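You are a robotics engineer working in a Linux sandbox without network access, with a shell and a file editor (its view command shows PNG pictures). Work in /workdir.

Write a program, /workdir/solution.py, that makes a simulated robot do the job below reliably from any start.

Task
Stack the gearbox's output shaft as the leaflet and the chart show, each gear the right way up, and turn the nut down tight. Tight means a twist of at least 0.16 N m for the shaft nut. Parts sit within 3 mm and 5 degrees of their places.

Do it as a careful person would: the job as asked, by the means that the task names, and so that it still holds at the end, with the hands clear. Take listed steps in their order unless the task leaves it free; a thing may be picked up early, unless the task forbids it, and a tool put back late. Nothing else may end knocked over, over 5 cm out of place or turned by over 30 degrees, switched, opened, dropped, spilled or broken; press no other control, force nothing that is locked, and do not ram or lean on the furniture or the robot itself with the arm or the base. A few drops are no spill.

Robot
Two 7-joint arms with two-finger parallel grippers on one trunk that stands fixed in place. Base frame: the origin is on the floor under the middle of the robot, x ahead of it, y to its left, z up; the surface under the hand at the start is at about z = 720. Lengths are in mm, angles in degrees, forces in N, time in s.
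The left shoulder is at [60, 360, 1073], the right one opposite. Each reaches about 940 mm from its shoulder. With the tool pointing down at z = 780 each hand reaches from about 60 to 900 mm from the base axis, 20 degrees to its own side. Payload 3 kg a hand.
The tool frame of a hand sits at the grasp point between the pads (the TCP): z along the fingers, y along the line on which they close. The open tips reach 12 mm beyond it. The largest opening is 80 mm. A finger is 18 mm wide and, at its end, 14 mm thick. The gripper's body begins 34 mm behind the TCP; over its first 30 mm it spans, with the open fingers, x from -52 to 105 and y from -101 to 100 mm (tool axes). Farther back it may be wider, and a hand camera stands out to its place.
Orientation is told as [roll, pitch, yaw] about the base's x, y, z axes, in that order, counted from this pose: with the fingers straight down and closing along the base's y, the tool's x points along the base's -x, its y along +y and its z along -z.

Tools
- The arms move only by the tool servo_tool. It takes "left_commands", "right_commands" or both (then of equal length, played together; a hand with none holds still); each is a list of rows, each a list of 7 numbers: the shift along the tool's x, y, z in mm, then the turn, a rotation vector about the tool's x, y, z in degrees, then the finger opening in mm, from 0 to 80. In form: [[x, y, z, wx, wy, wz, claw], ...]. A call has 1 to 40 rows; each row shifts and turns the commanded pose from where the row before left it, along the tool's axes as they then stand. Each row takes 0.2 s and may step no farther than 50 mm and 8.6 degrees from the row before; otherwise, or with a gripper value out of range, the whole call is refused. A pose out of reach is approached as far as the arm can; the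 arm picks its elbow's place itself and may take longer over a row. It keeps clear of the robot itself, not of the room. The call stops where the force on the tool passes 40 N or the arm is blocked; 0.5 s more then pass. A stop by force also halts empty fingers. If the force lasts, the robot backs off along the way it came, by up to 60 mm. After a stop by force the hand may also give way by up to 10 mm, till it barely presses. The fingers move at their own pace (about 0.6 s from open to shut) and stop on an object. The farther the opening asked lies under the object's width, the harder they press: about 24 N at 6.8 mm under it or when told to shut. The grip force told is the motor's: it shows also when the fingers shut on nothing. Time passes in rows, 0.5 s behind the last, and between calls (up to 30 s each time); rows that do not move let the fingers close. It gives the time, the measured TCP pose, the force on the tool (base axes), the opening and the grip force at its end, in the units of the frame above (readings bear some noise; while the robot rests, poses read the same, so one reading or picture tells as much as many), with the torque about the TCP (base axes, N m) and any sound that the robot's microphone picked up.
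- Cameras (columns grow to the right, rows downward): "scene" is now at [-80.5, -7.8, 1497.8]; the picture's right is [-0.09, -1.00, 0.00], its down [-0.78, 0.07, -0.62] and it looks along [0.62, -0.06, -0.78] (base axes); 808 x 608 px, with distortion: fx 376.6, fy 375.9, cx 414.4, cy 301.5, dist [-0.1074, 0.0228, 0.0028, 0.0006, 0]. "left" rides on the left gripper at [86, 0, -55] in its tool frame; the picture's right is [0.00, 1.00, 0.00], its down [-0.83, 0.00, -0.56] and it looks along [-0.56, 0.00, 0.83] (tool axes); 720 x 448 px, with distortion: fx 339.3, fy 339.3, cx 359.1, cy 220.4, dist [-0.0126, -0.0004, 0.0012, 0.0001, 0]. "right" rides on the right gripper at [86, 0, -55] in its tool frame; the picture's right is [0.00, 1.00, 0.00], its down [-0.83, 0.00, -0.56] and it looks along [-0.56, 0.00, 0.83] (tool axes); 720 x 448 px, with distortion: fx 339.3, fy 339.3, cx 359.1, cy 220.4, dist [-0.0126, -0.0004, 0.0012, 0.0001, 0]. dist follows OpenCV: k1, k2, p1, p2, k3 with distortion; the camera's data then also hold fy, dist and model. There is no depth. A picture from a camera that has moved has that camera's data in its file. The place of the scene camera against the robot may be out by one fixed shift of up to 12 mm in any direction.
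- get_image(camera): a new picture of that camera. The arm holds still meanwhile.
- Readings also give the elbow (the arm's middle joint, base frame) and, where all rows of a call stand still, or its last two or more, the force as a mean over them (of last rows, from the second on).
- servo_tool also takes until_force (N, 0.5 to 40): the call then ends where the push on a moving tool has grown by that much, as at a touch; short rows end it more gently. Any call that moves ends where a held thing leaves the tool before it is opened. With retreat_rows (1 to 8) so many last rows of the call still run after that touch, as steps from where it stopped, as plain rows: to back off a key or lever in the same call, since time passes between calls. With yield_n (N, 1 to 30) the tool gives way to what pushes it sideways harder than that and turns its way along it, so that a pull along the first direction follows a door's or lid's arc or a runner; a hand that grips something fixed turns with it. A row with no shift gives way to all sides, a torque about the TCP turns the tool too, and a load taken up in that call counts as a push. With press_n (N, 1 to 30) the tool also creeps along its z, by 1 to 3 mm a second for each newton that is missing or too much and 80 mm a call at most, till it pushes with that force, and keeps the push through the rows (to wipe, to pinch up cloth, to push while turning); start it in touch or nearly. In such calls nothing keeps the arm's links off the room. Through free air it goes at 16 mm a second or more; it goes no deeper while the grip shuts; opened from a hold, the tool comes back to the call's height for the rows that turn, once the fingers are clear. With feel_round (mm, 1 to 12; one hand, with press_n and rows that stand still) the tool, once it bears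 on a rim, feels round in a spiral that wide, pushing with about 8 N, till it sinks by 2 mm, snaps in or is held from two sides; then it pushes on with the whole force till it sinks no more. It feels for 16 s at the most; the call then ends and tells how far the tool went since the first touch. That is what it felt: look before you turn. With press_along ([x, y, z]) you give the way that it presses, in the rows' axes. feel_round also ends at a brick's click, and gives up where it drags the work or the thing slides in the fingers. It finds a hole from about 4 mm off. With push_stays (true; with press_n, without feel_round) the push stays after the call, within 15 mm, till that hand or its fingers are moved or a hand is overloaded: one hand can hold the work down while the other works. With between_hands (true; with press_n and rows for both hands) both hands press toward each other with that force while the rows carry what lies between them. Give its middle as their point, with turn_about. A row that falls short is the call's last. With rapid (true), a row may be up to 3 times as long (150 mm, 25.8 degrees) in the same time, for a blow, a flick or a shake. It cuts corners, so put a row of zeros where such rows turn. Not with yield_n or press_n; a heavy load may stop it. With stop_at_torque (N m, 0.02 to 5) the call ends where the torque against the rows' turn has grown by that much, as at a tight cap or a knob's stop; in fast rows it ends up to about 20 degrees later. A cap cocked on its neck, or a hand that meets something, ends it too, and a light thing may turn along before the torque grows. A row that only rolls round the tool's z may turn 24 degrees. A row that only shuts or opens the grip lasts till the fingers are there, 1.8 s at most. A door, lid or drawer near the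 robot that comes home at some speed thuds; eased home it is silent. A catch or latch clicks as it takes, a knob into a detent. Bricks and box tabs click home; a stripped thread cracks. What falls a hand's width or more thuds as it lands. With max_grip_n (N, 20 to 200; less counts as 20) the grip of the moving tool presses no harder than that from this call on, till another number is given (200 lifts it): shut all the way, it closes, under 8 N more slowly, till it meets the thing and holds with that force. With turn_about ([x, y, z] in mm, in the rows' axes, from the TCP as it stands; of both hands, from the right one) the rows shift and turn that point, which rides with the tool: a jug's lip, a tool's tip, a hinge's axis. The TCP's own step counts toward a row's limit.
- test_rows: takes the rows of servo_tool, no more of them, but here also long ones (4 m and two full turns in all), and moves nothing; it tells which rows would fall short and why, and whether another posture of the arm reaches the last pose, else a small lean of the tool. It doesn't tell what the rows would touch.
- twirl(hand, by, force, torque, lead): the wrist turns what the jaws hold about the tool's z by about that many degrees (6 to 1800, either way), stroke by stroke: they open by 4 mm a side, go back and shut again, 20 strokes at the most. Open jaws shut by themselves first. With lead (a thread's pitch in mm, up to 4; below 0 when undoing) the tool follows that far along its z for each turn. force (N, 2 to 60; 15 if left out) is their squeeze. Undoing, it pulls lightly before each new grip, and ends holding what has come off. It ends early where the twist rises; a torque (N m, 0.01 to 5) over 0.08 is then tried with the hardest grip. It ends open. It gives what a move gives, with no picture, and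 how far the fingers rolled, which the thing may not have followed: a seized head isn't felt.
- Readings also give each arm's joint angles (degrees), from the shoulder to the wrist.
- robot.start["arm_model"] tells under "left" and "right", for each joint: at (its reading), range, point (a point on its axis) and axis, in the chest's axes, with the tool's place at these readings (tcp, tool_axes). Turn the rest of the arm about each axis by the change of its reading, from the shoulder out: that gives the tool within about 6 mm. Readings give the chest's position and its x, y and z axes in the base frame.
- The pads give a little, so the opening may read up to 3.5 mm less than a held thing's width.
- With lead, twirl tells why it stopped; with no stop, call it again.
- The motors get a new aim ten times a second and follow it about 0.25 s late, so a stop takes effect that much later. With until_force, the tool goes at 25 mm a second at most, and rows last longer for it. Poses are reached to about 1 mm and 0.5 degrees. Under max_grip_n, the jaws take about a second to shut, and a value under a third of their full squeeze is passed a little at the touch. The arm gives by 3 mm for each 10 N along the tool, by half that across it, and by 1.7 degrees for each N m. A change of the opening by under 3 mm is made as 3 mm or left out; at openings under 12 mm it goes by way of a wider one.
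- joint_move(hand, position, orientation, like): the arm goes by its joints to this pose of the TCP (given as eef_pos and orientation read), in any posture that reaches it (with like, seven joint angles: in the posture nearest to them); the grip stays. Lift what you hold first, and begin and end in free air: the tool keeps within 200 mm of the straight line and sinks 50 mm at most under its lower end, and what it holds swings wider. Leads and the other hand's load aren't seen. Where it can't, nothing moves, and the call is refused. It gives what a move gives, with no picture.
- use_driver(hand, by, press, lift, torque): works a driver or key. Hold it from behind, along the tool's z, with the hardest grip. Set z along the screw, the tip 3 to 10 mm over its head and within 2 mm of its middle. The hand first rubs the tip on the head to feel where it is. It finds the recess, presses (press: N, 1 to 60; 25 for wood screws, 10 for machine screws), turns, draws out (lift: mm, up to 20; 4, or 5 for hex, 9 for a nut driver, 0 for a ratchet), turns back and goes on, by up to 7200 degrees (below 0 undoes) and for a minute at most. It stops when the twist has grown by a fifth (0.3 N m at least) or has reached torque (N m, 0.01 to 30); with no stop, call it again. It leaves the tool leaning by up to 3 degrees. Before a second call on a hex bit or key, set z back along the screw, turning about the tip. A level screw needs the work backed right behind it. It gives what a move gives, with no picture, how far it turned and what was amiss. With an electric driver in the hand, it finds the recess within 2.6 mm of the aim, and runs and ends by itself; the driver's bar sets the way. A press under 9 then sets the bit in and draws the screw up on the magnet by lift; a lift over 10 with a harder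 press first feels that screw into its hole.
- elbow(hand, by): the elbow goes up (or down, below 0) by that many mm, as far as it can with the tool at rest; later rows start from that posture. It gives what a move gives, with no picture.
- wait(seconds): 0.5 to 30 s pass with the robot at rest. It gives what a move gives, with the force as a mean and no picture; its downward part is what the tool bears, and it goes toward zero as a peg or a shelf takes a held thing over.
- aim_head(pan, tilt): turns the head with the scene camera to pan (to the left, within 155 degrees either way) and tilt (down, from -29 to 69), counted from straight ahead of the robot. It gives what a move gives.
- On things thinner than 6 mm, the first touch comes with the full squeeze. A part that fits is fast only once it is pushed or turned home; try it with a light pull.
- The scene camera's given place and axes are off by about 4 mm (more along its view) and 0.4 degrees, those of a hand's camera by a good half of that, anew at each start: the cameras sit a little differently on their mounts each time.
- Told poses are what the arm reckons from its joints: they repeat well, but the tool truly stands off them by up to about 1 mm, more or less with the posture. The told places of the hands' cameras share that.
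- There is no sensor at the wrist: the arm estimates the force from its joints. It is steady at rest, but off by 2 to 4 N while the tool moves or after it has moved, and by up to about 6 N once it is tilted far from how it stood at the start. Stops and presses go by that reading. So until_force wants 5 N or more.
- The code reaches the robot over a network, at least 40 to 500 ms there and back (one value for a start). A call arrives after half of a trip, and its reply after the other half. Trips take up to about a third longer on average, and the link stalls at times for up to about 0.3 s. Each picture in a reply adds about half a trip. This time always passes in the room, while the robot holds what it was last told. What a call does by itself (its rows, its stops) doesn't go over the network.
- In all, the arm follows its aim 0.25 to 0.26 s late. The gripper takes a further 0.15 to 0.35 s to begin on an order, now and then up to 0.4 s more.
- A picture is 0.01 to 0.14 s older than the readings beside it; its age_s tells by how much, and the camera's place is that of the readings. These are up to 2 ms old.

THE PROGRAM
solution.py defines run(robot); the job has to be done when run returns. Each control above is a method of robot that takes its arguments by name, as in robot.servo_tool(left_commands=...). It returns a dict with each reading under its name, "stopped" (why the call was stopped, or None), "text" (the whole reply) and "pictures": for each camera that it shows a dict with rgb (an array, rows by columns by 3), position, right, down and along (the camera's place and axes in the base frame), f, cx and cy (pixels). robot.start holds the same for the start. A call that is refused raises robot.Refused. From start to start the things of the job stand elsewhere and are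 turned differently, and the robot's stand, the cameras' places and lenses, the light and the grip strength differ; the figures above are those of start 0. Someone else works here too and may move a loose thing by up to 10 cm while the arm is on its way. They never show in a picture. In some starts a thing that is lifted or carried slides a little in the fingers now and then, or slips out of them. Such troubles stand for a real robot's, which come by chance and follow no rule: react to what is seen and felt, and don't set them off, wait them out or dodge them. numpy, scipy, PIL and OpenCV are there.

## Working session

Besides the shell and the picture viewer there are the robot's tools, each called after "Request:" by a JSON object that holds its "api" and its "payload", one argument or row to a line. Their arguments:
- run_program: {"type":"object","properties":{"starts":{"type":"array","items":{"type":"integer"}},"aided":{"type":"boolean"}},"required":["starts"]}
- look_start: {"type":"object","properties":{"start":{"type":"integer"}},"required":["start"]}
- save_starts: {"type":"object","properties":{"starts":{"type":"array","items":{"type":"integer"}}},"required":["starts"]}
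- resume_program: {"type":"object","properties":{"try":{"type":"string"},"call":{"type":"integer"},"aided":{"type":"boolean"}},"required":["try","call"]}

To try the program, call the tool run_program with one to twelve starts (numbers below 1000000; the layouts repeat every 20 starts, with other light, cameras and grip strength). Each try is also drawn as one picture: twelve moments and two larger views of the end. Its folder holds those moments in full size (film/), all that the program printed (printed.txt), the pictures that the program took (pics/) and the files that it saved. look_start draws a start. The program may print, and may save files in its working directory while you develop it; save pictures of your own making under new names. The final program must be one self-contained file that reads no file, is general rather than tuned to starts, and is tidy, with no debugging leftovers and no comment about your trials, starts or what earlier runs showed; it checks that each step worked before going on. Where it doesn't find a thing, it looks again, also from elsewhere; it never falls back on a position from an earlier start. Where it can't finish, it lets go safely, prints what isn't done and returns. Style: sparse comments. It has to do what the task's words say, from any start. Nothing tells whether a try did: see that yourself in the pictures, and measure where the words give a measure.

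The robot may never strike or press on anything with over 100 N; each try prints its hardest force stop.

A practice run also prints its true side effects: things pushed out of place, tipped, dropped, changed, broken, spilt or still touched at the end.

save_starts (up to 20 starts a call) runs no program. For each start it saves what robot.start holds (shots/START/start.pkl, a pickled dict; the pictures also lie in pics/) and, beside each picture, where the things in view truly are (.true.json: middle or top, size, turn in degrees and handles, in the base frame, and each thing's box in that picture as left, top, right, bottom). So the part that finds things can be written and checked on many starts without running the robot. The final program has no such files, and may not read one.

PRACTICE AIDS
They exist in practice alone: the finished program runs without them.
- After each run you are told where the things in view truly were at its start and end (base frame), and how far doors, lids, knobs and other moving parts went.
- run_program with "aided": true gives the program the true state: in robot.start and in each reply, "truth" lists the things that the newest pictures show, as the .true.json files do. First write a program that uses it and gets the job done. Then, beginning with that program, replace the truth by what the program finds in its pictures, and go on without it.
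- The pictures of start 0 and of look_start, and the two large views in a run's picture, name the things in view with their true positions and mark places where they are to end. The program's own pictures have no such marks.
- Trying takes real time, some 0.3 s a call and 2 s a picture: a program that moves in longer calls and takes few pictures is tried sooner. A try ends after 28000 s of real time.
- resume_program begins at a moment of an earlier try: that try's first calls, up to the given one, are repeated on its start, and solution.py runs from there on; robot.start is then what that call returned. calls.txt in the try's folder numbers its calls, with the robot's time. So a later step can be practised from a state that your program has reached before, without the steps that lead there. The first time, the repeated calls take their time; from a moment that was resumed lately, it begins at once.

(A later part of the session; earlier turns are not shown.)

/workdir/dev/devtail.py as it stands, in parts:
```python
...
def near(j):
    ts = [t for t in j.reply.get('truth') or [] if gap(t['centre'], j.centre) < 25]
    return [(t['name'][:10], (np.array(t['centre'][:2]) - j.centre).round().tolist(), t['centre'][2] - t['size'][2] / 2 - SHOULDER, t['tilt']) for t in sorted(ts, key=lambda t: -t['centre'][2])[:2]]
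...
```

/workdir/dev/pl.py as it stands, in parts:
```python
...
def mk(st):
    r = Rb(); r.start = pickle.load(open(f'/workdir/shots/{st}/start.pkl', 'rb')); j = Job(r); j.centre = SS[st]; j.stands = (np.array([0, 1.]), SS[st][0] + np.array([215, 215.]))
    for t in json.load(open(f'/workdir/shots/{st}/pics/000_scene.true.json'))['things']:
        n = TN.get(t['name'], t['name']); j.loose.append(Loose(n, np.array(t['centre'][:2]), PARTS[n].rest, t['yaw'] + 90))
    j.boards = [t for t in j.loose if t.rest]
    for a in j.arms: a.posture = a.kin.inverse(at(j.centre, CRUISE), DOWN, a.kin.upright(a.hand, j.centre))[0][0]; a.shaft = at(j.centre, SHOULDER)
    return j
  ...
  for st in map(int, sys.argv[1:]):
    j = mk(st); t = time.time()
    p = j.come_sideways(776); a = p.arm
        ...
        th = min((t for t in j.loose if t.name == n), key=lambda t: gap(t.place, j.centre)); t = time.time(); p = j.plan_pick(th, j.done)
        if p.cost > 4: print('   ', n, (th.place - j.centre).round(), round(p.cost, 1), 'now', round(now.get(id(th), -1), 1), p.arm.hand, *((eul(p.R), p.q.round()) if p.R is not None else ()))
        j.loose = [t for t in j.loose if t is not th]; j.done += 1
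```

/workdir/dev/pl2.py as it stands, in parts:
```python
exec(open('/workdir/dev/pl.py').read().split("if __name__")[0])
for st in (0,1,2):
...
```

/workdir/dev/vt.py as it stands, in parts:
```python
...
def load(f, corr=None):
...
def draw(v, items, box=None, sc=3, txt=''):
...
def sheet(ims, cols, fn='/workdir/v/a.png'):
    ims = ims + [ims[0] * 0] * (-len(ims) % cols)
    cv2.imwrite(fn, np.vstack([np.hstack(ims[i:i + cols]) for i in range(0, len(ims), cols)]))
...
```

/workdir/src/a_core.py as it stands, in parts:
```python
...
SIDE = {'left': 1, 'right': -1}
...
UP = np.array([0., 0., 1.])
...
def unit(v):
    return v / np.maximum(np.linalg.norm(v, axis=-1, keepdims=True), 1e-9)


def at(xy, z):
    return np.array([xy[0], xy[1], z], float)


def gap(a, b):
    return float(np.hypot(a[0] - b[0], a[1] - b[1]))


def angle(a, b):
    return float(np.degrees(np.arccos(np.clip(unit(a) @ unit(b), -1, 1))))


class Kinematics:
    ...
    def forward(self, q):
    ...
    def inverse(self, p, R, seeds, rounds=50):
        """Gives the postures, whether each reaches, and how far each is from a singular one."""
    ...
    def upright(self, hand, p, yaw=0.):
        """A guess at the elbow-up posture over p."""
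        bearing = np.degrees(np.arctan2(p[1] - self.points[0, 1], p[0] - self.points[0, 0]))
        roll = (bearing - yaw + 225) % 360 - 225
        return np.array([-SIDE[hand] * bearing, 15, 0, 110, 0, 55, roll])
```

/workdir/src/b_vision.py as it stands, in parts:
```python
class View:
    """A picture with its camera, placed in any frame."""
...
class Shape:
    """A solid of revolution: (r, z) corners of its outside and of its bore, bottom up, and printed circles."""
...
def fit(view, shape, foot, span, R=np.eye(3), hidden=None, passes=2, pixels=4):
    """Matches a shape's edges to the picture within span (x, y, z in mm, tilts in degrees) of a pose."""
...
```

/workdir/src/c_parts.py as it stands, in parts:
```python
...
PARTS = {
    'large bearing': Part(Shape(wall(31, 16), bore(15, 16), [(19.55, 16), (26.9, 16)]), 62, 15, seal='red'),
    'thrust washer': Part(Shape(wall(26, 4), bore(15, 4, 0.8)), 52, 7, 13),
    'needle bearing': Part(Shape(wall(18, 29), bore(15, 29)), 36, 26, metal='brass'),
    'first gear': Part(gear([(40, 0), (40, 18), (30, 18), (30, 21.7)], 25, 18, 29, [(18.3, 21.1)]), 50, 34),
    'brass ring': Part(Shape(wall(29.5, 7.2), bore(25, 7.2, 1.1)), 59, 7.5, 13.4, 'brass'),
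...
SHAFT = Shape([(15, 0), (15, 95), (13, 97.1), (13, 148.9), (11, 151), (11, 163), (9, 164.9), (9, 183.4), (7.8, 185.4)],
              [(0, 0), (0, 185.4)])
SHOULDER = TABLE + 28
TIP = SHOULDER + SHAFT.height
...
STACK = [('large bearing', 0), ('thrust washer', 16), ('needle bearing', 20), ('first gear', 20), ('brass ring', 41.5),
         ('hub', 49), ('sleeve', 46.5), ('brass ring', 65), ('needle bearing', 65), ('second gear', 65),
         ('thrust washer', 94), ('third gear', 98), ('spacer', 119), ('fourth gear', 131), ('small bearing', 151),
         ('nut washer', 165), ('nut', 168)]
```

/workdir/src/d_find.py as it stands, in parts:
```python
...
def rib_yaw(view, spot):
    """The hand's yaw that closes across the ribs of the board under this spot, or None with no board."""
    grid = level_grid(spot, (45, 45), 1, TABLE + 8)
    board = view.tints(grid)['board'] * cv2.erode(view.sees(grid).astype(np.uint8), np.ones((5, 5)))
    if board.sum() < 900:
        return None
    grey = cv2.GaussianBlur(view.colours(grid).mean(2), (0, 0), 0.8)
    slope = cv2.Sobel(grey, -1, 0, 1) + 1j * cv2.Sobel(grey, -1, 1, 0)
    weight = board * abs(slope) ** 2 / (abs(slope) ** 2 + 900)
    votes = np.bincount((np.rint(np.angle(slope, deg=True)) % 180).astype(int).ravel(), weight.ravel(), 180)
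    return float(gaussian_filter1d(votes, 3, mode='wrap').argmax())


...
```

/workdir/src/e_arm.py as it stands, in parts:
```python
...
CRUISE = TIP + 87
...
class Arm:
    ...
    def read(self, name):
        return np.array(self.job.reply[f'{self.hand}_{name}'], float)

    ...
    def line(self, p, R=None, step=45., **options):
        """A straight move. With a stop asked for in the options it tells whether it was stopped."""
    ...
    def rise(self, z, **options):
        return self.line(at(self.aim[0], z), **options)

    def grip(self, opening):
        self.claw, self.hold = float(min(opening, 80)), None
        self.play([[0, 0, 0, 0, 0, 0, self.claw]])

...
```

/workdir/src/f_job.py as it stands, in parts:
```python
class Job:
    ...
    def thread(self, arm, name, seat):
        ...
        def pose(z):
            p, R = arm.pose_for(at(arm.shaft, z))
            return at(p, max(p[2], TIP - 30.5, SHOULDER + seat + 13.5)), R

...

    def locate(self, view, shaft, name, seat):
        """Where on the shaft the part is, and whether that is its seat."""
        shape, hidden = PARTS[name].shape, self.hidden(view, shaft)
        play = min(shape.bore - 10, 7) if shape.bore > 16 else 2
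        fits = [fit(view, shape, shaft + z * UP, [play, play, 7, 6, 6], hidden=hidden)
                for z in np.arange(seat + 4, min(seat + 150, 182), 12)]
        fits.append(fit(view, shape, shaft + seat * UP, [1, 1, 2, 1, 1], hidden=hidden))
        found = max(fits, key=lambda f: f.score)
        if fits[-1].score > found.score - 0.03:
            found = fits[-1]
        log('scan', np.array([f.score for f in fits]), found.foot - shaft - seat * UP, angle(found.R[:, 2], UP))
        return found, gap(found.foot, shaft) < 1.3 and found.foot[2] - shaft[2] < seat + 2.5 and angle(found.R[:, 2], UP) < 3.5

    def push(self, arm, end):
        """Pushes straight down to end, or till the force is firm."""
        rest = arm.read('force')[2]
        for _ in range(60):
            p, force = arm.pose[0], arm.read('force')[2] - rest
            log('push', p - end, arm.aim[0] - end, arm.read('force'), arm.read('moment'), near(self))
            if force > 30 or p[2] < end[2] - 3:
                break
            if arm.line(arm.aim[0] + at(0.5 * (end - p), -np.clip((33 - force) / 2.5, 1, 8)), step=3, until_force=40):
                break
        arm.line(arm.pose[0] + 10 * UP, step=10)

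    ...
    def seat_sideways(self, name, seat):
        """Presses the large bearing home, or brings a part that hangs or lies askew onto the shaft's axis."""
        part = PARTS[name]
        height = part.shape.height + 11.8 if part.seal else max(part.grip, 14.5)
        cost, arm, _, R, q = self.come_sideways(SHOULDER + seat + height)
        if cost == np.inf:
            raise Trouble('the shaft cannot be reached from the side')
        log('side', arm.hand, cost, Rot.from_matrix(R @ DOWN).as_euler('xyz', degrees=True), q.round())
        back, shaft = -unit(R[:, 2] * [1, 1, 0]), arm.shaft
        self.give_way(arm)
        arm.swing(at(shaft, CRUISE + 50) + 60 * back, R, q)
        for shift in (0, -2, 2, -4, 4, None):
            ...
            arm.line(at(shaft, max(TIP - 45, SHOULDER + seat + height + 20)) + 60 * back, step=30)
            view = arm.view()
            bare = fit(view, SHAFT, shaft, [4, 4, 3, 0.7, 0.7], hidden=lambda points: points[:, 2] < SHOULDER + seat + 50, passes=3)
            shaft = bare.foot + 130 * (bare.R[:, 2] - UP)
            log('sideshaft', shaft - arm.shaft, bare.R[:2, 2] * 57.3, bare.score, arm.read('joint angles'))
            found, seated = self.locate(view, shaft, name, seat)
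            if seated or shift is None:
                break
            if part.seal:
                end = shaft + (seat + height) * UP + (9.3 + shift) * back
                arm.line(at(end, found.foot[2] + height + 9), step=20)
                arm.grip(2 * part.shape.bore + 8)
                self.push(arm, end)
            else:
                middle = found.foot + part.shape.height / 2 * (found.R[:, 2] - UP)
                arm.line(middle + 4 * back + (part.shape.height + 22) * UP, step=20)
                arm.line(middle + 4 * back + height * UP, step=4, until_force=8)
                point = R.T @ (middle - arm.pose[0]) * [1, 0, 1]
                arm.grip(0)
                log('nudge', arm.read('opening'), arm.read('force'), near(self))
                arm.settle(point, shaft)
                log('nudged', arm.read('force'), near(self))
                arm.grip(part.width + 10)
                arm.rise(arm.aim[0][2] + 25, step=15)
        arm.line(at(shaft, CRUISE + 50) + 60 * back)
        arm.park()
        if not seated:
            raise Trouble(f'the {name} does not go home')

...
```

View /workdir/runs/010_start0/film.png

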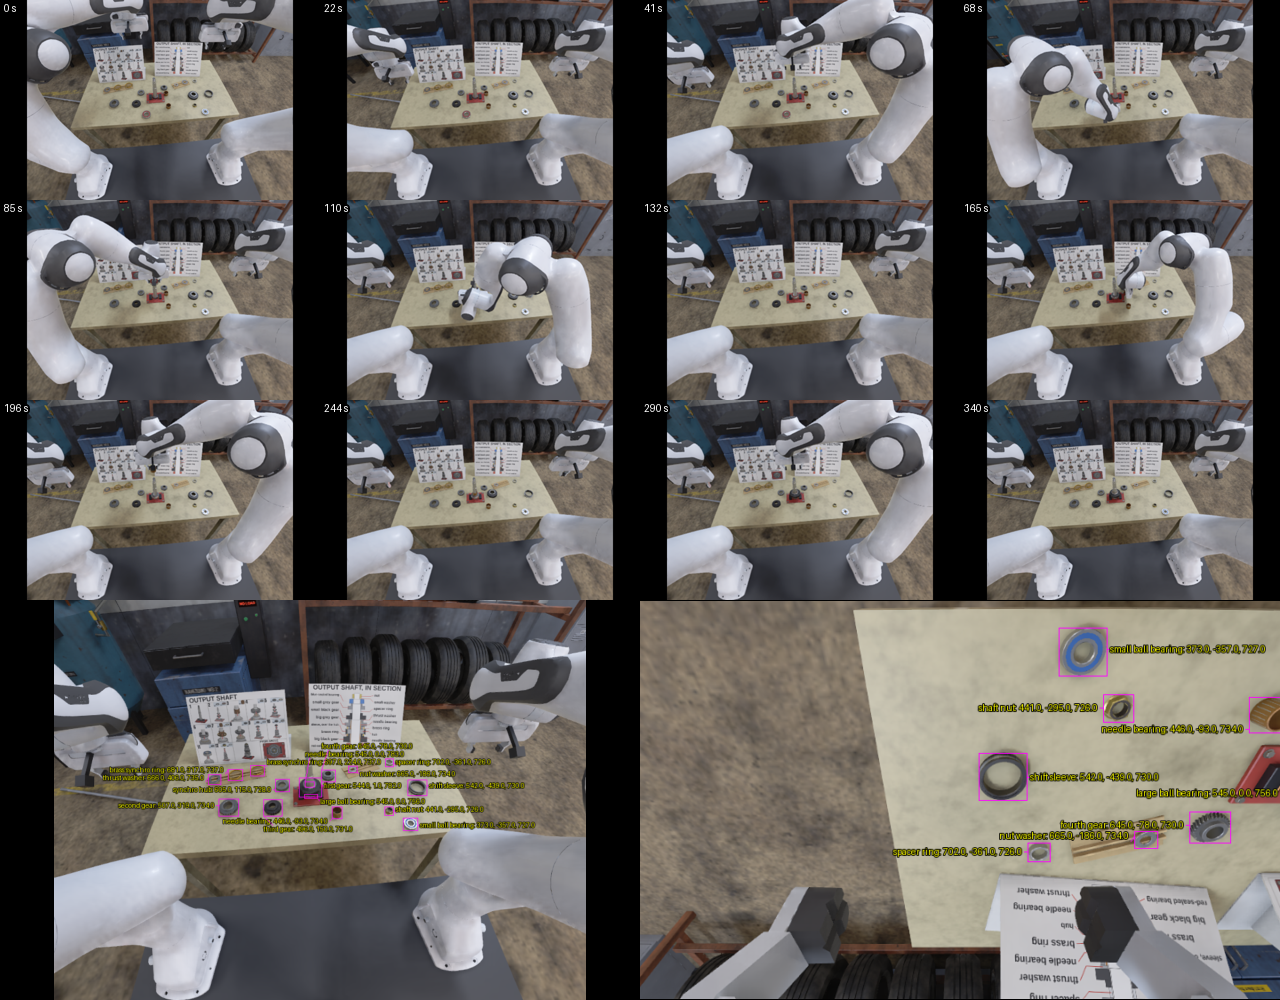

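```bash
cd /workdir && for s in 3 5 13; do echo == $s; dev/lg 010 $s | grep -v -E "push|scan" | cut -c1-170 | head -$((s==13?45:16)); dev/lg 010 $s push | awk 'NR%6==4' | cut -c1-150; done; grep -n -E " (22[6-9]|23[01]|30[0-6])\.[0-9]" runs/010_start0/calls.txt | cut -c1-330
```

```text
== 3
[13 v6] cal left [3.13 -1.08 -3.52] [-0.13 -0.13 -0.] [545.07 -50.46 748.12] [[0.03, -0.23, -0.04], [0.2, 0.04, -0.25], [0.17, -0.07, -0.38], [-0.12, 0.13, 0.09], [0.09, 
[34 v15] cal right [1.03 -0.03 -1.56] [-0.04 -0.1 -0.] [544.45 -50.12 748.24] [[-0.37, 0.09, -0.18], [0.03, 0.15, -0.36], [0.1, 0.11, -0.82], [-0.17, -0.1, 0.37], [0.54, 
[40 v18] stock 17 17 [12.64 13.18 12.93 21. 8.79 16. 9.62 8.79 12.93 18.93 13.18 12.75 5.67 7.2 11.32 8.73 4.41]
[40 v18] plan spacer [10.45 -91.12] right 1.70 [0. 0. 90.] [24. 36. -0. 125. 0. 18. -66.]
[53 v19] look [(spacer, (7.9)), (nut washer, (4.6))] [0.49 0.18]
[58 v19] grip 34.5 35.7 [-0.5 -0.1 2.6] [0.22 0.05 -0.4] [13.8 36.8 8.1 124.8 -15.3 19.1 -55.]
[61 v19] aside spacer [-120.45 -225.88] 72.32
[72 v19] plan large bearing [-34.67 353.55] left -0.76 [0. 0. 0.] [8. 29. -1. 142. 2. 9. 6.]
[79 v20] look [(large bearing, (10.8)), (spacer, (2.0))] [0.55 -0.42]
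[84 v20] grip 61.6 36.3 [0.4 -1.4 0.1] [-0.02 0.29 -0.2] [8.3 29.1 -0.6 142. 2.9 8.9 4.8]
[92 v21] hold [1.2 -0.06 -2.05] [0.32 -0.13] 0.56
[95 v22] hold [0. 0. 0.] [0.32 -0.13] 0.55
[96 v22] release None [0.1 -0.1 142.52] [0.3 -1. -1.]
[98 v23] SEAT large bearing False [(large ball, [2.0, 0.0], 93.0, 9)]
[100 v23] side left 2.24 [0. 75. -170.] [79. 51. -27. 111. -96. 50. -18.]
[105 v24] sideshaft [-1.03 0.23 -1.28] [0.51 0.24] 0.30 [84.4 30.8 -26.6 123.4 -93.7 56.4 -27.6]
[111 v24] push [1.12 -0.85 84.05] [-0.44 0.62 79.56] [-0.2 -1.8 11.4] [-0.23 -0.06 0.67] [(large ball, [1.0, 0.0], 83.0, 2)]
[118 v24] push [-0.68 -0.45 37.25] [-0.81 1.01 32.24] [-0.2 -0.6 11.4] [-0.26 -0.13 0.33] [(large ball, [1.0, 0.0], 37.0, 3)]
[125 v24] push [1.72 -1.15 0.45] [-1.58 1.55 -13.2] [-0.6 0.3 31.3] [0.08 -0.42 0.19] [(large ball, [1.0, 0.0], 0.0, 0)]
== 5
[15 v6] cal left [-3.19 -2.91 2.83] [0.04 -0.38 0.] [444.92 -50.45 748.16] [[-0.47, -0.1, 0.01], [-0.09, -0.41, 0.18], [-0.3, -0.31, -0.97], [0.21, 0.19, 0.05], [0.26, -0
[37 v15] cal right [0.31 -2.89 -4.12] [-0.16 -0.04 0.] [444.58 -50.12 748.46] [[0.07, -0.01, -0.1], [0.7, 0.06, -0.77], [0.63, -0.3, -1.51], [-0.21, -0.02, 0.12], [0.14, 
[44 v18] stock 17 17 [12.86 14.61 10.69 24.77 8.55 11.46 12.66 8.55 10.69 17.29 14.61 11.73 10.55 9.63 14.12 10.03 5.64]
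[44 v18] plan large bearing [27.57 482.16] left -1.08 [0. 0. 0.] [-11. 27. 0. 148. -3. 5. -8.]
[57 v19] look [(large bearing, (0.0)), (thrust washer, (0.0))] [0.66 -18.]
[57 v19] TROUBLE the large bearing is not where it was
[77 v25] stock 17 17 [11.33 14.52 11.02 24.69 8.81 11.57 12.46 8.81 11.02 17.05 14.52 11.43 9.99 9.45 13.91 9.57 5.6]
[77 v25] plan large bearing [82.76 403.16] left -0.38 [0. 0. 45.] [9. 30. -5. 139. 14. 11. 35.]
[89 v26] look [(large bearing, (13.3)), (spacer, (1.5))] [0.11 1.]
[94 v26] grip 61.8 42.8 [0. 1.5 1.7] [0.05 0.46 -0.7] [12.7 30.8 -8.2 138.8 20.8 11.6 30.4]
[102 v27] hold [1.14 -0.58 -2.23] [0.17 0.25] 0.56
[105 v28] hold [0. 0. 0.] [0.17 0.25] 0.55
[111 v28] release None [-0.26 0.2 142.87] [0.9 1. -1.2]
[112 v29] SEAT large bearing False [(large ball, [0.0, 0.0], 85.0, 1)]
[114 v29] side right 6.08 [-0. 75. -60.] [30. 44. -14. 119. 79. 88. 16.]
[122 v30] sideshaft [0.89 -0.42 -1.19] [-0.59 0.68] 0.48 [29.2 29.4 -20.3 122.9 71.3 93.8 24.5]
[129 v30] push [0.68 0.5 75.33] [-0.26 -0.05 71.6] [-3.7 1.5 9.8] [0.13 -0.02 -0.25] [(large ball, [0.0, 0.0], 75.0, 0)]
[137 v30] push [0.28 -0.2 27.13] [-0.64 -0.15 23.6] [-2.6 0. 10.4] [0.05 -0.09 -0.19] [(large ball, [0.0, 0.0], 27.0, 2)]
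[150 v31] push [-0.33 -0.29 12.05] [0. 0. 11.91] [-3.2 -0.5 -1.1] [0.12 -0.17 -0.36] [(large ball, [0.0, 0.0], 0.0, 0)]
[162 v32] push [1.55 -0.15 -0.08] [-0.1 0.35 -3.77] [-1.6 -1. 11.6] [0.15 -0.01 -0.33] [(large ball, [0.0, 0.0], 0.0, 0)]
== 13
[17 v6] cal left [2.8 -0.67 -6.62] [-0.31 0.05 0.] [594.99 100.28 748.25] [[-0.21, -0.11, 0.18], [0.3, 0.12, -0.66], [0.33, -0.06, -0.62], [0.02, -0.26, 0.04], [0.19, 0.3
[42 v15] cal right [-0.58 -1.74 -0.21] [-0.37 -0.14 -0.] [595.38 99.82 748.01] [[-0.38, -0.0, 0.11], [-0.28, -0.2, 0.06], [-0.35, -0.03, -0.14], [0.32, -0.16, -0.25], [0.
[49 v18] stock 17 17 [8.86 12.88 19.28 20.58 8.61 14.12 9.09 8.61 19.28 18.84 12.88 11.08 7.17 7.47 14.07 6.4 4.19]
[49 v18] plan large bearing [92.54 -23.16] left 11.89 [0. 26. 30.] [24. 63. -7. 67. 28. 70. 35.]
[65 v19] look [(large bearing, (13.1)), (spacer, (3.6))] [-0.56 0.57]
[70 v19] grip 61.4 28.4 [-0.5 0.5 -0.4] [-0.56 0.47 0.75] [23.4 62.7 -5.8 68.3 26.6 69. 35.9]
[74 v19] aside large bearing [-111.38 378.18] 68.17
[75 v19] TROUBLE stopped (left hand): the held thing left the tool; the commanded pose is now the measured one
[97 v25] stock 17 17 [12.84 12.77 18.61 20.65 8.29 14.06 9.47 8.29 18.61 18.72 12.77 10.87 7.5 7.58 14.43 6.65 4.01]
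[97 v25] plan large bearing [80.96 146.52] left 0.56 [0. 0. -75.] [-5. 46. 15. 106. -21. 31. -51.]
[109 v26] look [(large bearing, (10.3)), (spacer, (3.9))] [-1.78 -2.93]
[114 v26] grip 61.6 28.3 [0.8 0.4 0.3] [0.24 0.49 -0.2] [-4.2 46.3 14.5 105.9 -21.3 30.5 -50.2]
[122 v27] hold [4.43 -0. -4.58] [-4.57 0.16] 0.57
[127 v28] hold [0. -0. -0.] [-4.57 0.16] 0.54
[127 v28] release None [-0.06 0.08 143.5] [1.3 -0.2 -2.5]
[128 v29] SEAT large bearing False [(large ball, [1.0, 0.0], 91.0, 171)]
[131 v29] side right 5.95 [0. 75. -50.] [13. 75. 21. 59. 49. 83. 50.]
[140 v30] sideshaft [0.44 -0.54 0.23] [0.09 -0.64] 0.40 [6.5 64.2 22.6 64. 48. 89. 55.3]
[166 v31] sideshaft [0.18 -0.79 -0.97] [-0.13 0.02] 0.42 [6.1 64.2 23.1 64.2 47.4 88.7 55.5]
[178 v32] sideshaft [-0.13 -0.81 -1.68] [-0.15 -0.11] 0.43 [6.7 63.7 21.9 64.6 48.5 88.8 54.7]
[190 v33] sideshaft [-0.16 -0.41 -0.55] [-0.07 -0.14] 0.43 [6.3 63.9 22.6 64.5 48.1 88.6 55.]
[203 v34] sideshaft [0.16 -0.79 -0.88] [0.04 -0.21] 0.43 [7.4 63.7 20.9 64.2 49.4 89.4 54.7]
[209 v34] plan thrust washer [71.77 -195.86] right 0.08 [0. 0. 2.] [23. 49. 0. 98. 0. 34. 21.]
[214 v35] look [(thrust washer, (9.5)), (hub, (3.7))] [-0.41 0.31]
[217 v35] TROUBLE the fingers met something beside the thrust washer
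[245 v41] stock 16 16 [12.77 18.75 20.29 7.97 13.93 9.35 7.97 18.75 18.32 12.77 11.1 7.07 7.16 14.23 6.46 3.95]
[245 v41] plan thrust washer [71.26 -195.18] right 0.47 [0. 0. 1.] [24. 49. 0. 98. 0. 34. 23.]
[255 v42] look [(thrust washer, (8.5)), (hub, (4.7))] [1.71 -0.21]
[258 v42] TROUBLE the fingers met something beside the thrust washer
[283 v48] stock 16 16 [12.84 19.05 20.29 8.45 13.74 8.91 8.45 19.05 18.71 12.84 10.44 6.71 7.19 13.82 6.57 4.17]
[283 v48] plan thrust washer [71.91 -196.41] right 0.07 [0. 0. 1.] [23. 49. 0. 98. 0. 34. 22.]
[293 v49] look [(thrust washer, (9.5)), (hub, (3.9))] [-0.28 0.34]
[299 v49] grip 50.7 28.4 [-1.1 -2. 8.8] [1.79 0.55 5.3] [23.2 48.1 0.3 97.7 -0.6 33.9 22.7]
[304 v50] hold [2.6 -0.11 3.54] [0.08 -0.23] 0.51
[309 v51] hold [-0. 0. -0.] [0.08 -0.23] 0.47
[311 v51] release None [0.03 0.12 144.65] [-0.5 0. -0.2]
[312 v52] SEAT thrust washer False [(thrust was, [-0.0, 0.0], 91.0, 16), (large ball, [-0.0, 0.0], 0.0, 180)]
[315 v52] side left 2.03 [0. 75. 50.] [-8. 64. 21. 80. 39. 88. 39.]
[324 v53] sideshaft [0.81 0.74 -0.16] [0.27 0.38] 0.44 [-11.2 55.7 20.9 78. 40.5 98.2 45.2]
[329 v53] nudge 29.6 [-1. -0.4 -0.7] [(thrust was, [-0.0, 0.0], 91.0, 16), (large ball, [-0.0, 0.0], 0.0, 180)]
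[341 v53] nudged [6. 2.8 -0.8] [(thrust was, [-0.0, 0.0], 91.0, 16), (large ball, [-0.0, 0.0], 0.0, 180)]
[346 v54] sideshaft [0.74 0.52 -0.88] [0.15 -0.13] 0.45 [-11.5 54.5 20.8 79.9 41.4 96.3 45.2]
[356 v54] nudge 39.5 [-13.7 9.9 3.3] [(thrust was, [-0.0, 0.0], 91.0, 13), (large ball, [-0.0, 0.0], 0.0, 180)]
[357 v54] TROUBLE the left arm fell short
[147 v30] push [0.51 -0.05 83.35] [-0.56 0.03 77.04] [3.4 -0.9 12.3] [0.04 0.34 0.39] [(large ball, [-0.0, 0.0], 84.0, 176)]
[155 v30] push [0.81 0.05 35.35] [-1.23 0.04 29.04] [1.8 -0.5 11.5] [-0.02 0.36 0.13] [(large ball, [-0.0, 0.0], 36.0, 177)]
[163 v30] push [1.51 1.25 -0.85] [-2.15 -0.36 -16.4] [2.2 -1.2 29.7] [0.09 0.81 0.41] [(large ball, [-0.0, 0.0], 0.0, 180)]
[182 v32] push [-0.01 -0.55 12.07] [0. 0. 12.6] [-0.3 0.1 -0.8] [-0.19 0.21 0.01] [(large ball, [-0.0, 0.0], 0.0, 180)]
[196 v33] push [-0.62 -0.25 3.84] [0.06 0.58 4.37] [0.2 -0.8 -0.7] [-0.2 0.34 0.08] [(large ball, [-0.0, 0.0], 0.0, 180)]
158:158 227.0 s servo_tool
159:159 228.9 s servo_tool
160:160 230.4 s joint_move
161:161 231.3 s servo_tool
208:208 301.5 s servo_tool
209:209 302.4 s servo_tool
210:210 303.3 s servo_tool
211:211 304.2 s servo_tool
212:212 305.1 s servo_tool
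213:213 306.1 s servo_tool
```

```bash
cd /workdir && for s in 3 5 13; do echo == $s; dev/lg 010 $s scan; dev/lg 010 $s push | head -5 | cut -c1-150; done
cat > dev/dv.py <<'E'
import pickle, glob, sys, time, os
for f in sorted(glob.glob('/workdir/src/*.py')): exec(open(f).read())
np.set_printoptions(suppress=True, linewidth=200, precision=2)
exec('def draw' + open('/workdir/dev/vt.py').read().split('def draw')[1].split('NAMES')[0])
TN = {'large ball bearing': 'large bearing', 'brass synchro ring': 'brass ring', 'synchro hub': 'hub', 'shift sleeve': 'sleeve', 'spacer ring': 'spacer', 'small ball bearing': 'small bearing', 'shaft nut': 'nut'}
def log(*a): pass
def loadf(f):
    d = pickle.load(open(f, 'rb')); d['lens']['rgb'] = cv2.imdecode(d['lens']['rgb'], 1)
    v = View(d['lens'], d['eye'], d['axes']); v.free = np.unpackbits(d['free']).reshape(v.free.shape); v.table = d['table']; v.d = d; v.file = f
    return v
def lv(run, st, n): return loadf(glob.glob(f'/workdir/runs/{run:03d}_start{st}/v{n:03d}_*.pkl')[0])
def fake(v):
    j = Job.__new__(Job); j.done = v.d['done']; j.centre = v.d['centre']; return j
E
cat > dev/q1.py <<'E'
exec(open('/workdir/dev/dv.py').read())
ims = []
for st, n, off in ((5, 31, [0.89,-0.42,-1.19]), (13, 31, [0.18,-0.79,-0.97]), (0, 44, [0,0,0]), (0, 45, [0.67,-1.04,-1.68]), (13, 53, [.8,.7,0]), (13, 52, [0,0,0])):
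    v = lv(10, st, n); j = fake(v); name, seat = STACK[j.done]; sh = v.d['shaft'] + off
    f, ok = j.locate(v, sh, name, seat)
    b = fit(v, SHAFT, sh, [4,4,3,.7,.7], hidden=lambda p: p[:,2] < SHOULDER+seat+50, passes=3)
    ims.append(draw(v, [(PARTS[name].shape, f), (SHAFT, b)], (230, 260), 2, f'{st} {n}'))
sheet(ims, 3)
E
OMP_NUM_THREADS=1 python3 dev/q1.py
```

```text
== 3
[98 v23] scan [0.15 0.09 0.06 0.04 0.05 0.11 0.21 0.5 0.53 0.16 0.1 0.08 0.11 0.1] [-0.64 -0.24 93.91] 8.99
[105 v24] scan [0.15 0.12 0.1 0.07 0.07 0.14 0.2 0.47 0.49 0.3 0.1 0.07 0.06 0.13] [-1.02 -0.41 94.56] 9.31
[128 v25] scan [0.54 0.5 0.31 0.13 0.1 0.08 0.06 0.07 0.05 0.05 0.06 0.06 0.06 0.53] [-0.72 -0.28 1.77] 1.05
[108 v24] push [-0.18 -0.25 103.55] [0. 0. 103.56] [-0.4 -0.7 -1.1] [-0.24 -0.09 0.32] [(large ball, [2.0, 0.0], 93.0, 9)]
[109 v24] push [-0.58 -0.05 95.25] [0.09 0.12 95.56] [-0.2 -1. -0.3] [-0.23 -0.02 0.48] [(large ball, [2.0, 0.0], 93.0, 9)]
[110 v24] push [1.62 -0.95 91.95] [0.38 0.15 87.56] [0.3 -0.9 10.4] [-0.24 -0.26 0.47] [(large ball, [2.0, 0.0], 91.0, 7)]
[111 v24] push [1.12 -0.85 84.05] [-0.44 0.62 79.56] [-0.2 -1.8 11.4] [-0.23 -0.06 0.67] [(large ball, [1.0, 0.0], 83.0, 2)]
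[113 v24] push [0.12 0.25 76.45] [-1. 1.04 71.56] [0. -1.9 12.2] [-0.1 -0.14 0.55] [(large ball, [1.0, 0.0], 76.0, 0)]
== 5
[112 v29] scan [0.15 0.08 0.07 0.08 0.13 0.16 0.53 0.54 0.32 0.09 0.08 0.08 0.1 0.11] [-0.55 -0.06 86.77] 0.69
[122 v30] scan [0.18 0.16 0.11 0.11 0.23 0.25 0.63 0.64 0.55 0.15 0.1 0.1 0.12 0.16] [-0.15 0.03 86.6] 0.39
[145 v31] scan [0.63 0.59 0.38 0.2 0.12 0.08 0.08 0.09 0.06 0.08 0.07 0.1 0.13 0.62] [0.45 -1.29 2.91] 1.68
[156 v32] scan [0.62 0.58 0.36 0.19 0.12 0.09 0.07 0.09 0.06 0.08 0.07 0.1 0.13 0.62] [0.46 -1.1 3.23] 1.93
[167 v33] scan [0.62 0.57 0.36 0.2 0.12 0.09 0.08 0.08 0.06 0.07 0.07 0.1 0.13 0.61] [0.47 -0.78 2.2] 1.43
[126 v30] push [0.18 -0.5 95.53] [0. 0. 95.6] [-3.6 -0.3 0.1] [0.14 -0.28 -0.34] [(large ball, [0.0, 0.0], 85.0, 1)]
[127 v30] push [0.38 -0.5 87.23] [-0.09 0.25 87.6] [-4.5 -0.3 -0.2] [0.13 -0.17 -0.36] [(large ball, [0.0, 0.0], 85.0, 1)]
[128 v30] push [-0.02 1.1 83.43] [-0.28 0.5 79.6] [-3.8 2.8 11.1] [0.04 -0.18 -0.14] [(large ball, [0.0, 0.0], 83.0, 3)]
[129 v30] push [0.68 0.5 75.33] [-0.26 -0.05 71.6] [-3.7 1.5 9.8] [0.13 -0.02 -0.25] [(large ball, [0.0, 0.0], 75.0, 0)]
[130 v30] push [0.48 0. 67.23] [-0.6 -0.3 63.6] [-2.8 -0.1 10.3] [0.09 -0.05 -0.25] [(large ball, [0.0, 0.0], 67.0, 1)]
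== 13
[128 v29] scan [0.12 0.09 0.07 0.06 0.05 0.13 0.22 0.53 0.53 0.09 0.09 0.08 0.09 0.1] [-0.83 0.28 92.6] 8.97
[140 v30] scan [0.15 0.15 0.11 0.09 0.14 0.22 0.52 0.55 0.55 0.17 0.13 0.13 0.11 0.14] [-0.14 0.04 92.04] 9.50
[166 v31] scan [0.55 0.52 0.31 0.17 0.13 0.1 0.07 0.07 0.06 0.06 0.13 0.13 0.11 0.55] [0.83 -1.05 3.58] 1.66
[178 v32] scan [0.54 0.52 0.32 0.16 0.13 0.1 0.07 0.07 0.06 0.06 0.09 0.14 0.11 0.54] [0.82 -1.01 3.6] 1.58
[190 v33] scan [0.55 0.52 0.31 0.17 0.14 0.09 0.07 0.07 0.06 0.07 0.09 0.14 0.11 0.54] [0.94 -0.9 3.37] 1.62
[203 v34] scan [0.55 0.51 0.32 0.18 0.14 0.09 0.07 0.07 0.06 0.06 0.09 0.14 0.11 0.54] [0.54 -0.61 2.] 1.41
[312 v52] scan [0.49 0.45 0.15 0.11 0.09 0.33 0.32 0.2 0.13 0.05 0.04 0.08 0.1 0.45] [-2.85 0.2 3.69] 4.40
[324 v53] scan [0.66 0.63 0.21 0.16 0.12 0.66 0.63 0.52 0.15 0.14 0.08 0.11 0.13 0.64] [1.25 1.67 0.06] 2.17
[346 v54] scan [0.66 0.63 0.23 0.18 0.14 0.67 0.63 0.58 0.16 0.14 0.08 0.11 0.11 0.63] [-0.52 -0.09 74.49] 13.05
[143 v30] push [-0.19 -0.05 101.35] [0. 0. 101.04] [0.1 -1.4 -0.4] [0.06 0.14 0.03] [(large ball, [1.0, 0.0], 91.0, 171)]
[145 v30] push [-0.19 0.05 94.05] [0.1 0.03 93.04] [0.6 -1.9 1.8] [0.02 0.13 0.16] [(large ball, [1.0, 0.0], 91.0, 171)]
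[146 v30] push [1.51 -0.05 89.75] [0.19 0. 85.04] [1.4 -1.3 7.] [0. 0.37 0.21] [(large ball, [1.0, 0.0], 90.0, 174)]
[147 v30] push [0.51 -0.05 83.35] [-0.56 0.03 77.04] [3.4 -0.9 12.3] [0.04 0.34 0.39] [(large ball, [-0.0, 0.0], 84.0, 176)]
[149 v30] push [0.21 0.35 75.65] [-0.81 0.05 69.04] [2.5 -1.2 11.3] [0.02 0.47 0.26] [(large ball, [-0.0, 0.0], 76.0, 177)]
```

View /workdir/v/a.png

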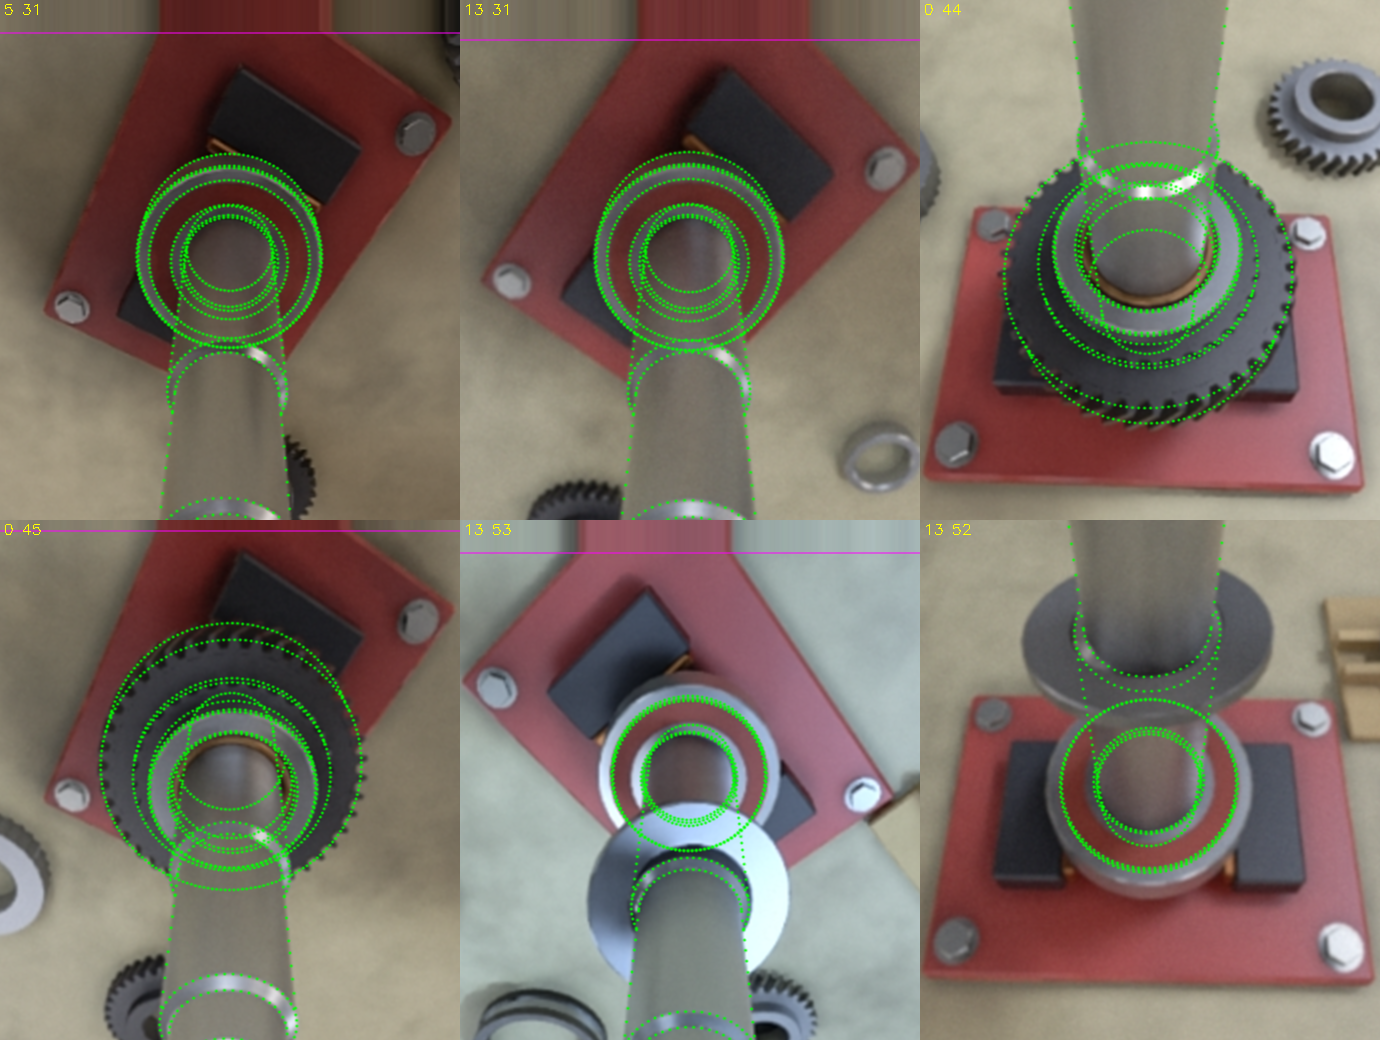

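```bash
cd /workdir && cat > dev/ed.py <<'E'
def sub(f, a, b, n=1):
    p = '/workdir/' + f; s = open(p).read()
    assert s.count(a) >= 1 and (n == 0 or s.count(a) == n), (f, s.count(a), a[:60])
    open(p, 'w').write(s.replace(a, b))
def between(f, a, b, new):
    p = '/workdir/' + f; s = open(p).read(); i = s.index(a); j = s.index(b, i) if b else len(s)
    open(p, 'w').write(s[:i] + new + s[j:])
E
python3 - <<'E'
exec(open('dev/ed.py').read())
sub('src/d_find.py', "return float(gaussian_filter1d(votes, 3, mode='wrap').argmax())", "return gaussian_filter1d(votes, 3, mode='wrap').argmax() + 90.")
sub('src/a_core.py', "roll = (bearing - yaw + 225) % 360 - 225", "roll = (SIDE[hand] * (yaw - bearing) + 225) % 360 - 225")
between('src/c_parts.py', 'SHAFT = ', 'SHOULDER =', '''SHAFT = Shape([(15, 0), (15, 93.9), (13, 96), (13, 147.8), (11, 149.9), (11, 161.9), (9, 163.8), (9, 182.3), (7.8, 184.3)],
              [(0, 0), (0, 184.3)])
''')
sub('src/f_job.py', 'TIP - 30.5', 'TIP - 29.5')
between('src/f_job.py', '    def locate(', '    def push(', '''    def locate(self, view, shaft, name, seat):
        """Where on the shaft the part is, and whether that is its seat."""
        shape, hidden = PARTS[name].shape, self.hidden(view, shaft)
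        play, tilt = min(shape.bore - 12, 7) if shape.bore > 16 else 2, 15 if shape.height < 8 else 8
        fits = [fit(view, shape, shaft + z * UP, [play, play, 7, tilt, tilt], hidden=hidden)
                for z in np.arange(seat + 4, 182, 12)]
        home = fit(view, shape, shaft + seat * UP, [1, 1, 2, 1, 1], hidden=hidden)
        found = max(fits + [home], key=lambda f: f.score * (1.5 if f.foot[2] > shaft[2] + seat + 40 else 1.07 if f is home else 1))
        log('scan', np.array([f.score for f in fits + [home]]), found.foot - shaft - seat * UP, angle(found.R[:, 2], UP))
        return found, gap(found.foot, shaft) < 1.5 and found.foot[2] - shaft[2] < seat + 3.5 and angle(found.R[:, 2], UP) < 4

''')
between('src/f_job.py', '            if part.seal:\n                end', '        arm.line(at(shaft, CRUISE + 50) + 60 * back)\n', '''            if part.shape.bore < 16:
                # A wedged part is pushed at its high side.
                high = 0 if part.seal else -0.5 * part.shape.radius * unit(found.R[:, 2] * [1, 1, 0]) @ back
                end = at(shaft, SHOULDER + seat if part.seal else max(found.foot[2] - 10, SHOULDER + seat))
                end += height * UP + (9.3 + shift + high) * back
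                arm.line(at(end, found.foot[2] + height + 11), step=20)
                arm.grip(2 * part.shape.bore + (8 if part.seal else 3))
                self.push(arm, end)
            else:
                middle = found.foot + part.shape.height / 2 * (found.R[:, 2] - UP)
                arm.line(middle + 4 * back + (part.shape.height + 22) * UP, step=20)
                arm.line(middle + 4 * back + height * UP, step=4, until_force=8)
                point = R.T @ (middle - arm.pose[0]) * [1, 0, 1]
                arm.grip(0)
                log('nudge', arm.read('opening'), arm.read('force'), near(self))
                for _ in range(2):
                    p, Q = arm.pose
                    arm.line(arm.aim[0] + at(shaft - p - Q @ point, 1), step=1.5, until_force=15)
                log('nudged', arm.read('force'), near(self))
                arm.grip(part.width + 10)
                arm.rise(arm.aim[0][2] + 25, step=15)
''')
sub('src/f_job.py', "height = part.shape.height + 11.8 if part.seal else", "height = part.shape.height + 11.8 if part.shape.bore < 16 else")
sub('dev/pl.py', "t['yaw'] + 90", "t['yaw']")
sub('dev/pl.py', "        if p.cost > 4", "        a = p.arm; sinks.append(0 if p.q is None else CRUISE - a.kin.forward(a.posture + np.linspace(0, 1, 20)[:, None] * (a.kin.inverse(at(p.p, CRUISE), p.R, p.q)[0][0] - a.posture))[0][:, 2].min())\n        if p.cost > 4")
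sub('dev/pl.py', "    j = mk(st); t = time.time()", "    j = mk(st); t = time.time(); sinks = []")
sub('dev/pl.py', "j.done += 1", "j.done += 1\n    print('   sink', np.sort(sinks)[-3:].round())")
sub('dev/pl.py', "np.array([215, 215.])", "np.array([200, 200.])")
open('dev/cheat.py', 'w').write('''
_locate = Job.locate
def _l(self, view, shaft, name, seat):
    found, ok = _locate(self, view, shaft, name, seat)
    TN = {'large ball bearing': 'large bearing', 'brass synchro ring': 'brass ring', 'synchro hub': 'hub', 'shift sleeve': 'sleeve', 'spacer ring': 'spacer', 'small ball bearing': 'small bearing'}
    ts = [t for t in self.reply.get('truth') or [] if TN.get(t['name'], t['name']) == name and gap(t['centre'], self.centre) < 25]
    if not ts: return found, ok
    t = max(ts, key=lambda t: t['centre'][2]); true = abs(t['centre'][2] - t['size'][2] / 2 - SHOULDER - seat) < 1.6 and min(t['tilt'], 180 - t['tilt']) < 3 and gap(t['centre'], np.round(self.centre / 5) * 5) < 1.5
    log('JUDGE', name, 'mine', ok, 'true', true)
    return found, true
Job.locate = _l
''')
E
export OMP_NUM_THREADS=1; (python3 dev/pl.py 0 1 2 3 4 5 6 7 8 9 > v/p1.txt 2>&1 &) ; python3 dev/pl.py 10 11 12 13 14 15 16 17 18 19 > v/p2.txt 2>&1; sleep 15; cat v/p1.txt v/p2.txt | tr -s ' ' | grep -E "side|washer|ring \[|sink|inf" | grep -v bearing | sed 's/side.*//' | tr '\n' ' '
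```

```text
0   thrust washer [ 146. -268.] 6.4 now -1 right [ 0. 0. -12.] [ 8. 45. -0. 104. -0. 31. 20.]  brass ring [152. 223.] 6.8 now -1 left [0. 0. 4.] [ 12. 46. -0. 101. -0. 33. 16.]  sink [0. 4. 6.] 1   thrust washer [118. 394.] 5.7 now -1 left [ 0. 0. -6.] [-18. 39. -0. 117. -0. 24. -24.]  sink [0. 0. 0.] 2   thrust washer [ 121. -218.] 6.8 now -1 right [ 0. 0. 29.] [ 16. 51. 0. 92. 0. 37. -13.]  nut washer [ 123. -133.] 6.8 now -1 right [0. 0. 5.] [23. 56. 0. 82. 0. 42. 18.]  sink [0. 0. 0.] 3   thrust washer [ 136. -285.] 6.2 now -1 right [ 0. 0. 38.] [ 2. 44. -0. 108. 0. 29. -36.]  thrust washer [157. 406.] 7.2 now -1 left [ 0. 0. -6.] [ 0. 45. 0. 103. 0. 32. -6.]  nut washer [ 160. -204.] 7.4 now -1 right [0. 0. 2.] [ 9. 47. -0. 100. 0. 33. 7.]  sink [0. 0. 0.] 4   thrust washer [ 136. -279.] 6.6 now -1 right [0. 0. 3.] [ 7. 50. 0. 93. -0. 36. 4.]  nut washer [ 140. -194.] 6.5 now -1 right [0. 0. 3.] [14. 53. 0. 88. -0. 39. 11.]  sink [0. 0. 6.] 5   thrust washer [ 154. -261.] 7.6 now -1 right [ 0. 0. -3.] [ 5. 35. -0. 126. -0. 20. 8.]  thrust washer [117. 305.] 5.1 now -1 left [ 0. 0. -91.] [ 12. 33. 0. 131. 0. 16. -79.]  nut washer [ 149. -176.] 6.5 now -1 right [ 0. 0. -3.] [ 14. 36. -0. 124. -0. 21. 17.]  sink [0. 0. 0.] 6   thrust washer [ 130. -333.] 6.5 now -1 right [ 0. 0. 23.] [ 7. 43. 0. 109. 0. 29. -16.]  thrust washer [151. 346.] 6.0 now -1 left [ 0. 0. -5.] [ -3. 45. 0. 104. 0. 31. -8.]  nut washer [ 140. -249.] 6.5 now -1 right [ 0. 0. -1.] [ 15. 46. 0. 102. 0. 32. 16.]  sink [0. 0. 0.] 7   brass ring [175. 138.] 16.0 now -1 left [ 0. -13. -6.] [14. 62. -1. 73. -2. 32. 8.]  brass ring [155. 231.] 7.6 now -1 left [ 0. 0. -6.] [ 6. 61. -0. 71. 0. 47. 0.]  thrust washer [136. 319.] 6.1 now -1 left [ 0. 0. -6.] [-1. 57. -0. 80. 0. 43. -7.]  nut washer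 [ 114. -224.] 5.3 now -1 right [ 0. 0. 91.] [ 15. 58. -0. 79. -0. 43. -76.]  sink [0. 0. 1.] 8   thrust washer [ 132. -296.] 6.6 now -1 right [0. 0. 5.] [ 5. 49. -0. 96. -0. 35. 0.]  brass ring [132. 132.] 6.9 now -1 left [ 0. 0. 26.] [19. 54. 0. 85. 0. 41. 45.]  brass ring [139. 227.] 6.7 now -1 left [0. 0. 2.] [11. 51. 0. 91. -0. 38. 13.]  thrust washer [144. 316.] 6.2 now -1 left [0. 0. 2.] [ 4. 51. 0. 93. -0. 37. 6.]  nut washer [ 134. -211.] 6.5 now -1 right [0. 0. 5.] [13. 51. -0. 91. -0. 38. 8.]  sink [0. 0. 8.] 9   thrust washer [ 146. -301.] 6.6 now -1 right [0. 0. 3.] [ 5. 51. 0. 92. 0. 37. 2.]  brass ring [137. 259.] 6.7 now -1 left [ 0. 0. -2.] [ 9. 50. 0. 93. 0. 37. 7.]  thrust washer [150. 348.] 6.1 now -1 left [ 0. 0. -2.] [ 1. 51. 0. 92. 0. 37. -1.]  nut washer [ 151. -216.] 6.5 now -1 right [0. 0. 3.] [12. 54. 0. 87. 0. 40. 9.]  sink [0. 0. 5.] 10   thrust washer [ 142. -298.] 6.6 now -1 right [ 0. 0. -2.] [ 5. 58. -0. 77. -0. 44. 7.]  nut washer [ 154. -214.] 7.5 now -1 right [ 0. 0. -2.] [11. 63. -0. 68. -0. 49. 13.]  sink [0. 6. 6.] 11   thrust washer [ 120. -286.] 6.9 now -1 right [ 0. 0. -54.] [ 22. 41. 0. 113. 0. 26. 76.]  brass ring [136. 154.] 6.6 now -1 left [0. 0. 5.] [ 6. 37. 0. 119. 0. 23. 11.]  hub [132. 61.] inf now inf left [0. 0. 0.] [ 15. 40. 0. 116. 0. 24. 15.]  brass ring [137. 249.] 6.3 now -1 left [0. 0. 5.] [ -4. 37. 0. 119. 0. 23. 1.]  thrust washer [138. 339.] 5.8 now -1 left [0. 0. 5.] [-13. 39. 0. 116. 0. 25. -8.]  nut washer [ 120. -201.] 6.9 now -1 right [ 0. 0. -6.] [ 29. 45. 0. 105. 0. 31. 35.]  sink [0. 0. 0.] 12   brass ring [140. 213.] 6.9 now -1 left [ 0. 0. -3.] [16. 54. -0. 86. 0. 40. 13.]  brass ring [135. 308.] 6.7 now -1 left [ 0. 0. -3.] [ 9. 50. -0. 94. 0. 37. 6.]  thrust washer [131. 398.] 6.2 now -1 left [ 0. 0.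 -3.] [ 1. 49. -0. 97. 0. 35. -2.]  sink [0. 0. 4.] 13   thrust washer [165. 375.] 6.8 now -1 left [ 0. 0. -4.] [ -9. 55. 0. 84. -0. 41. -13.]  sink [0. 0. 9.] 14   sink [0. 0. 0.] 15   brass ring [148. 160.] 7.1 now -1 left [ 0. 0. -5.] [ 23. 44. -0. 105. 0. 31. 18.]  brass ring [146. 255.] 6.8 now -1 left [ 0. 0. -5.] [ 15. 40. 0. 113. 0. 27. 10.]  thrust washer [145. 345.] 6.3 now -1 left [ 0. 0. -5.] [ 6. 39. 0. 117. 0. 24. 1.]  sink [0. 0. 0.] 16   sink [0. 0. 0.] 17   nut washer [ 132. -155.] 7.0 now -1 right [0. 0. 3.] [28. 64. 0. 66. 0. 50. 25.]  sink [0. 0. 2.] 18   sink [0. 0. 0.] 19   sink [0. 0. 5.] 
```

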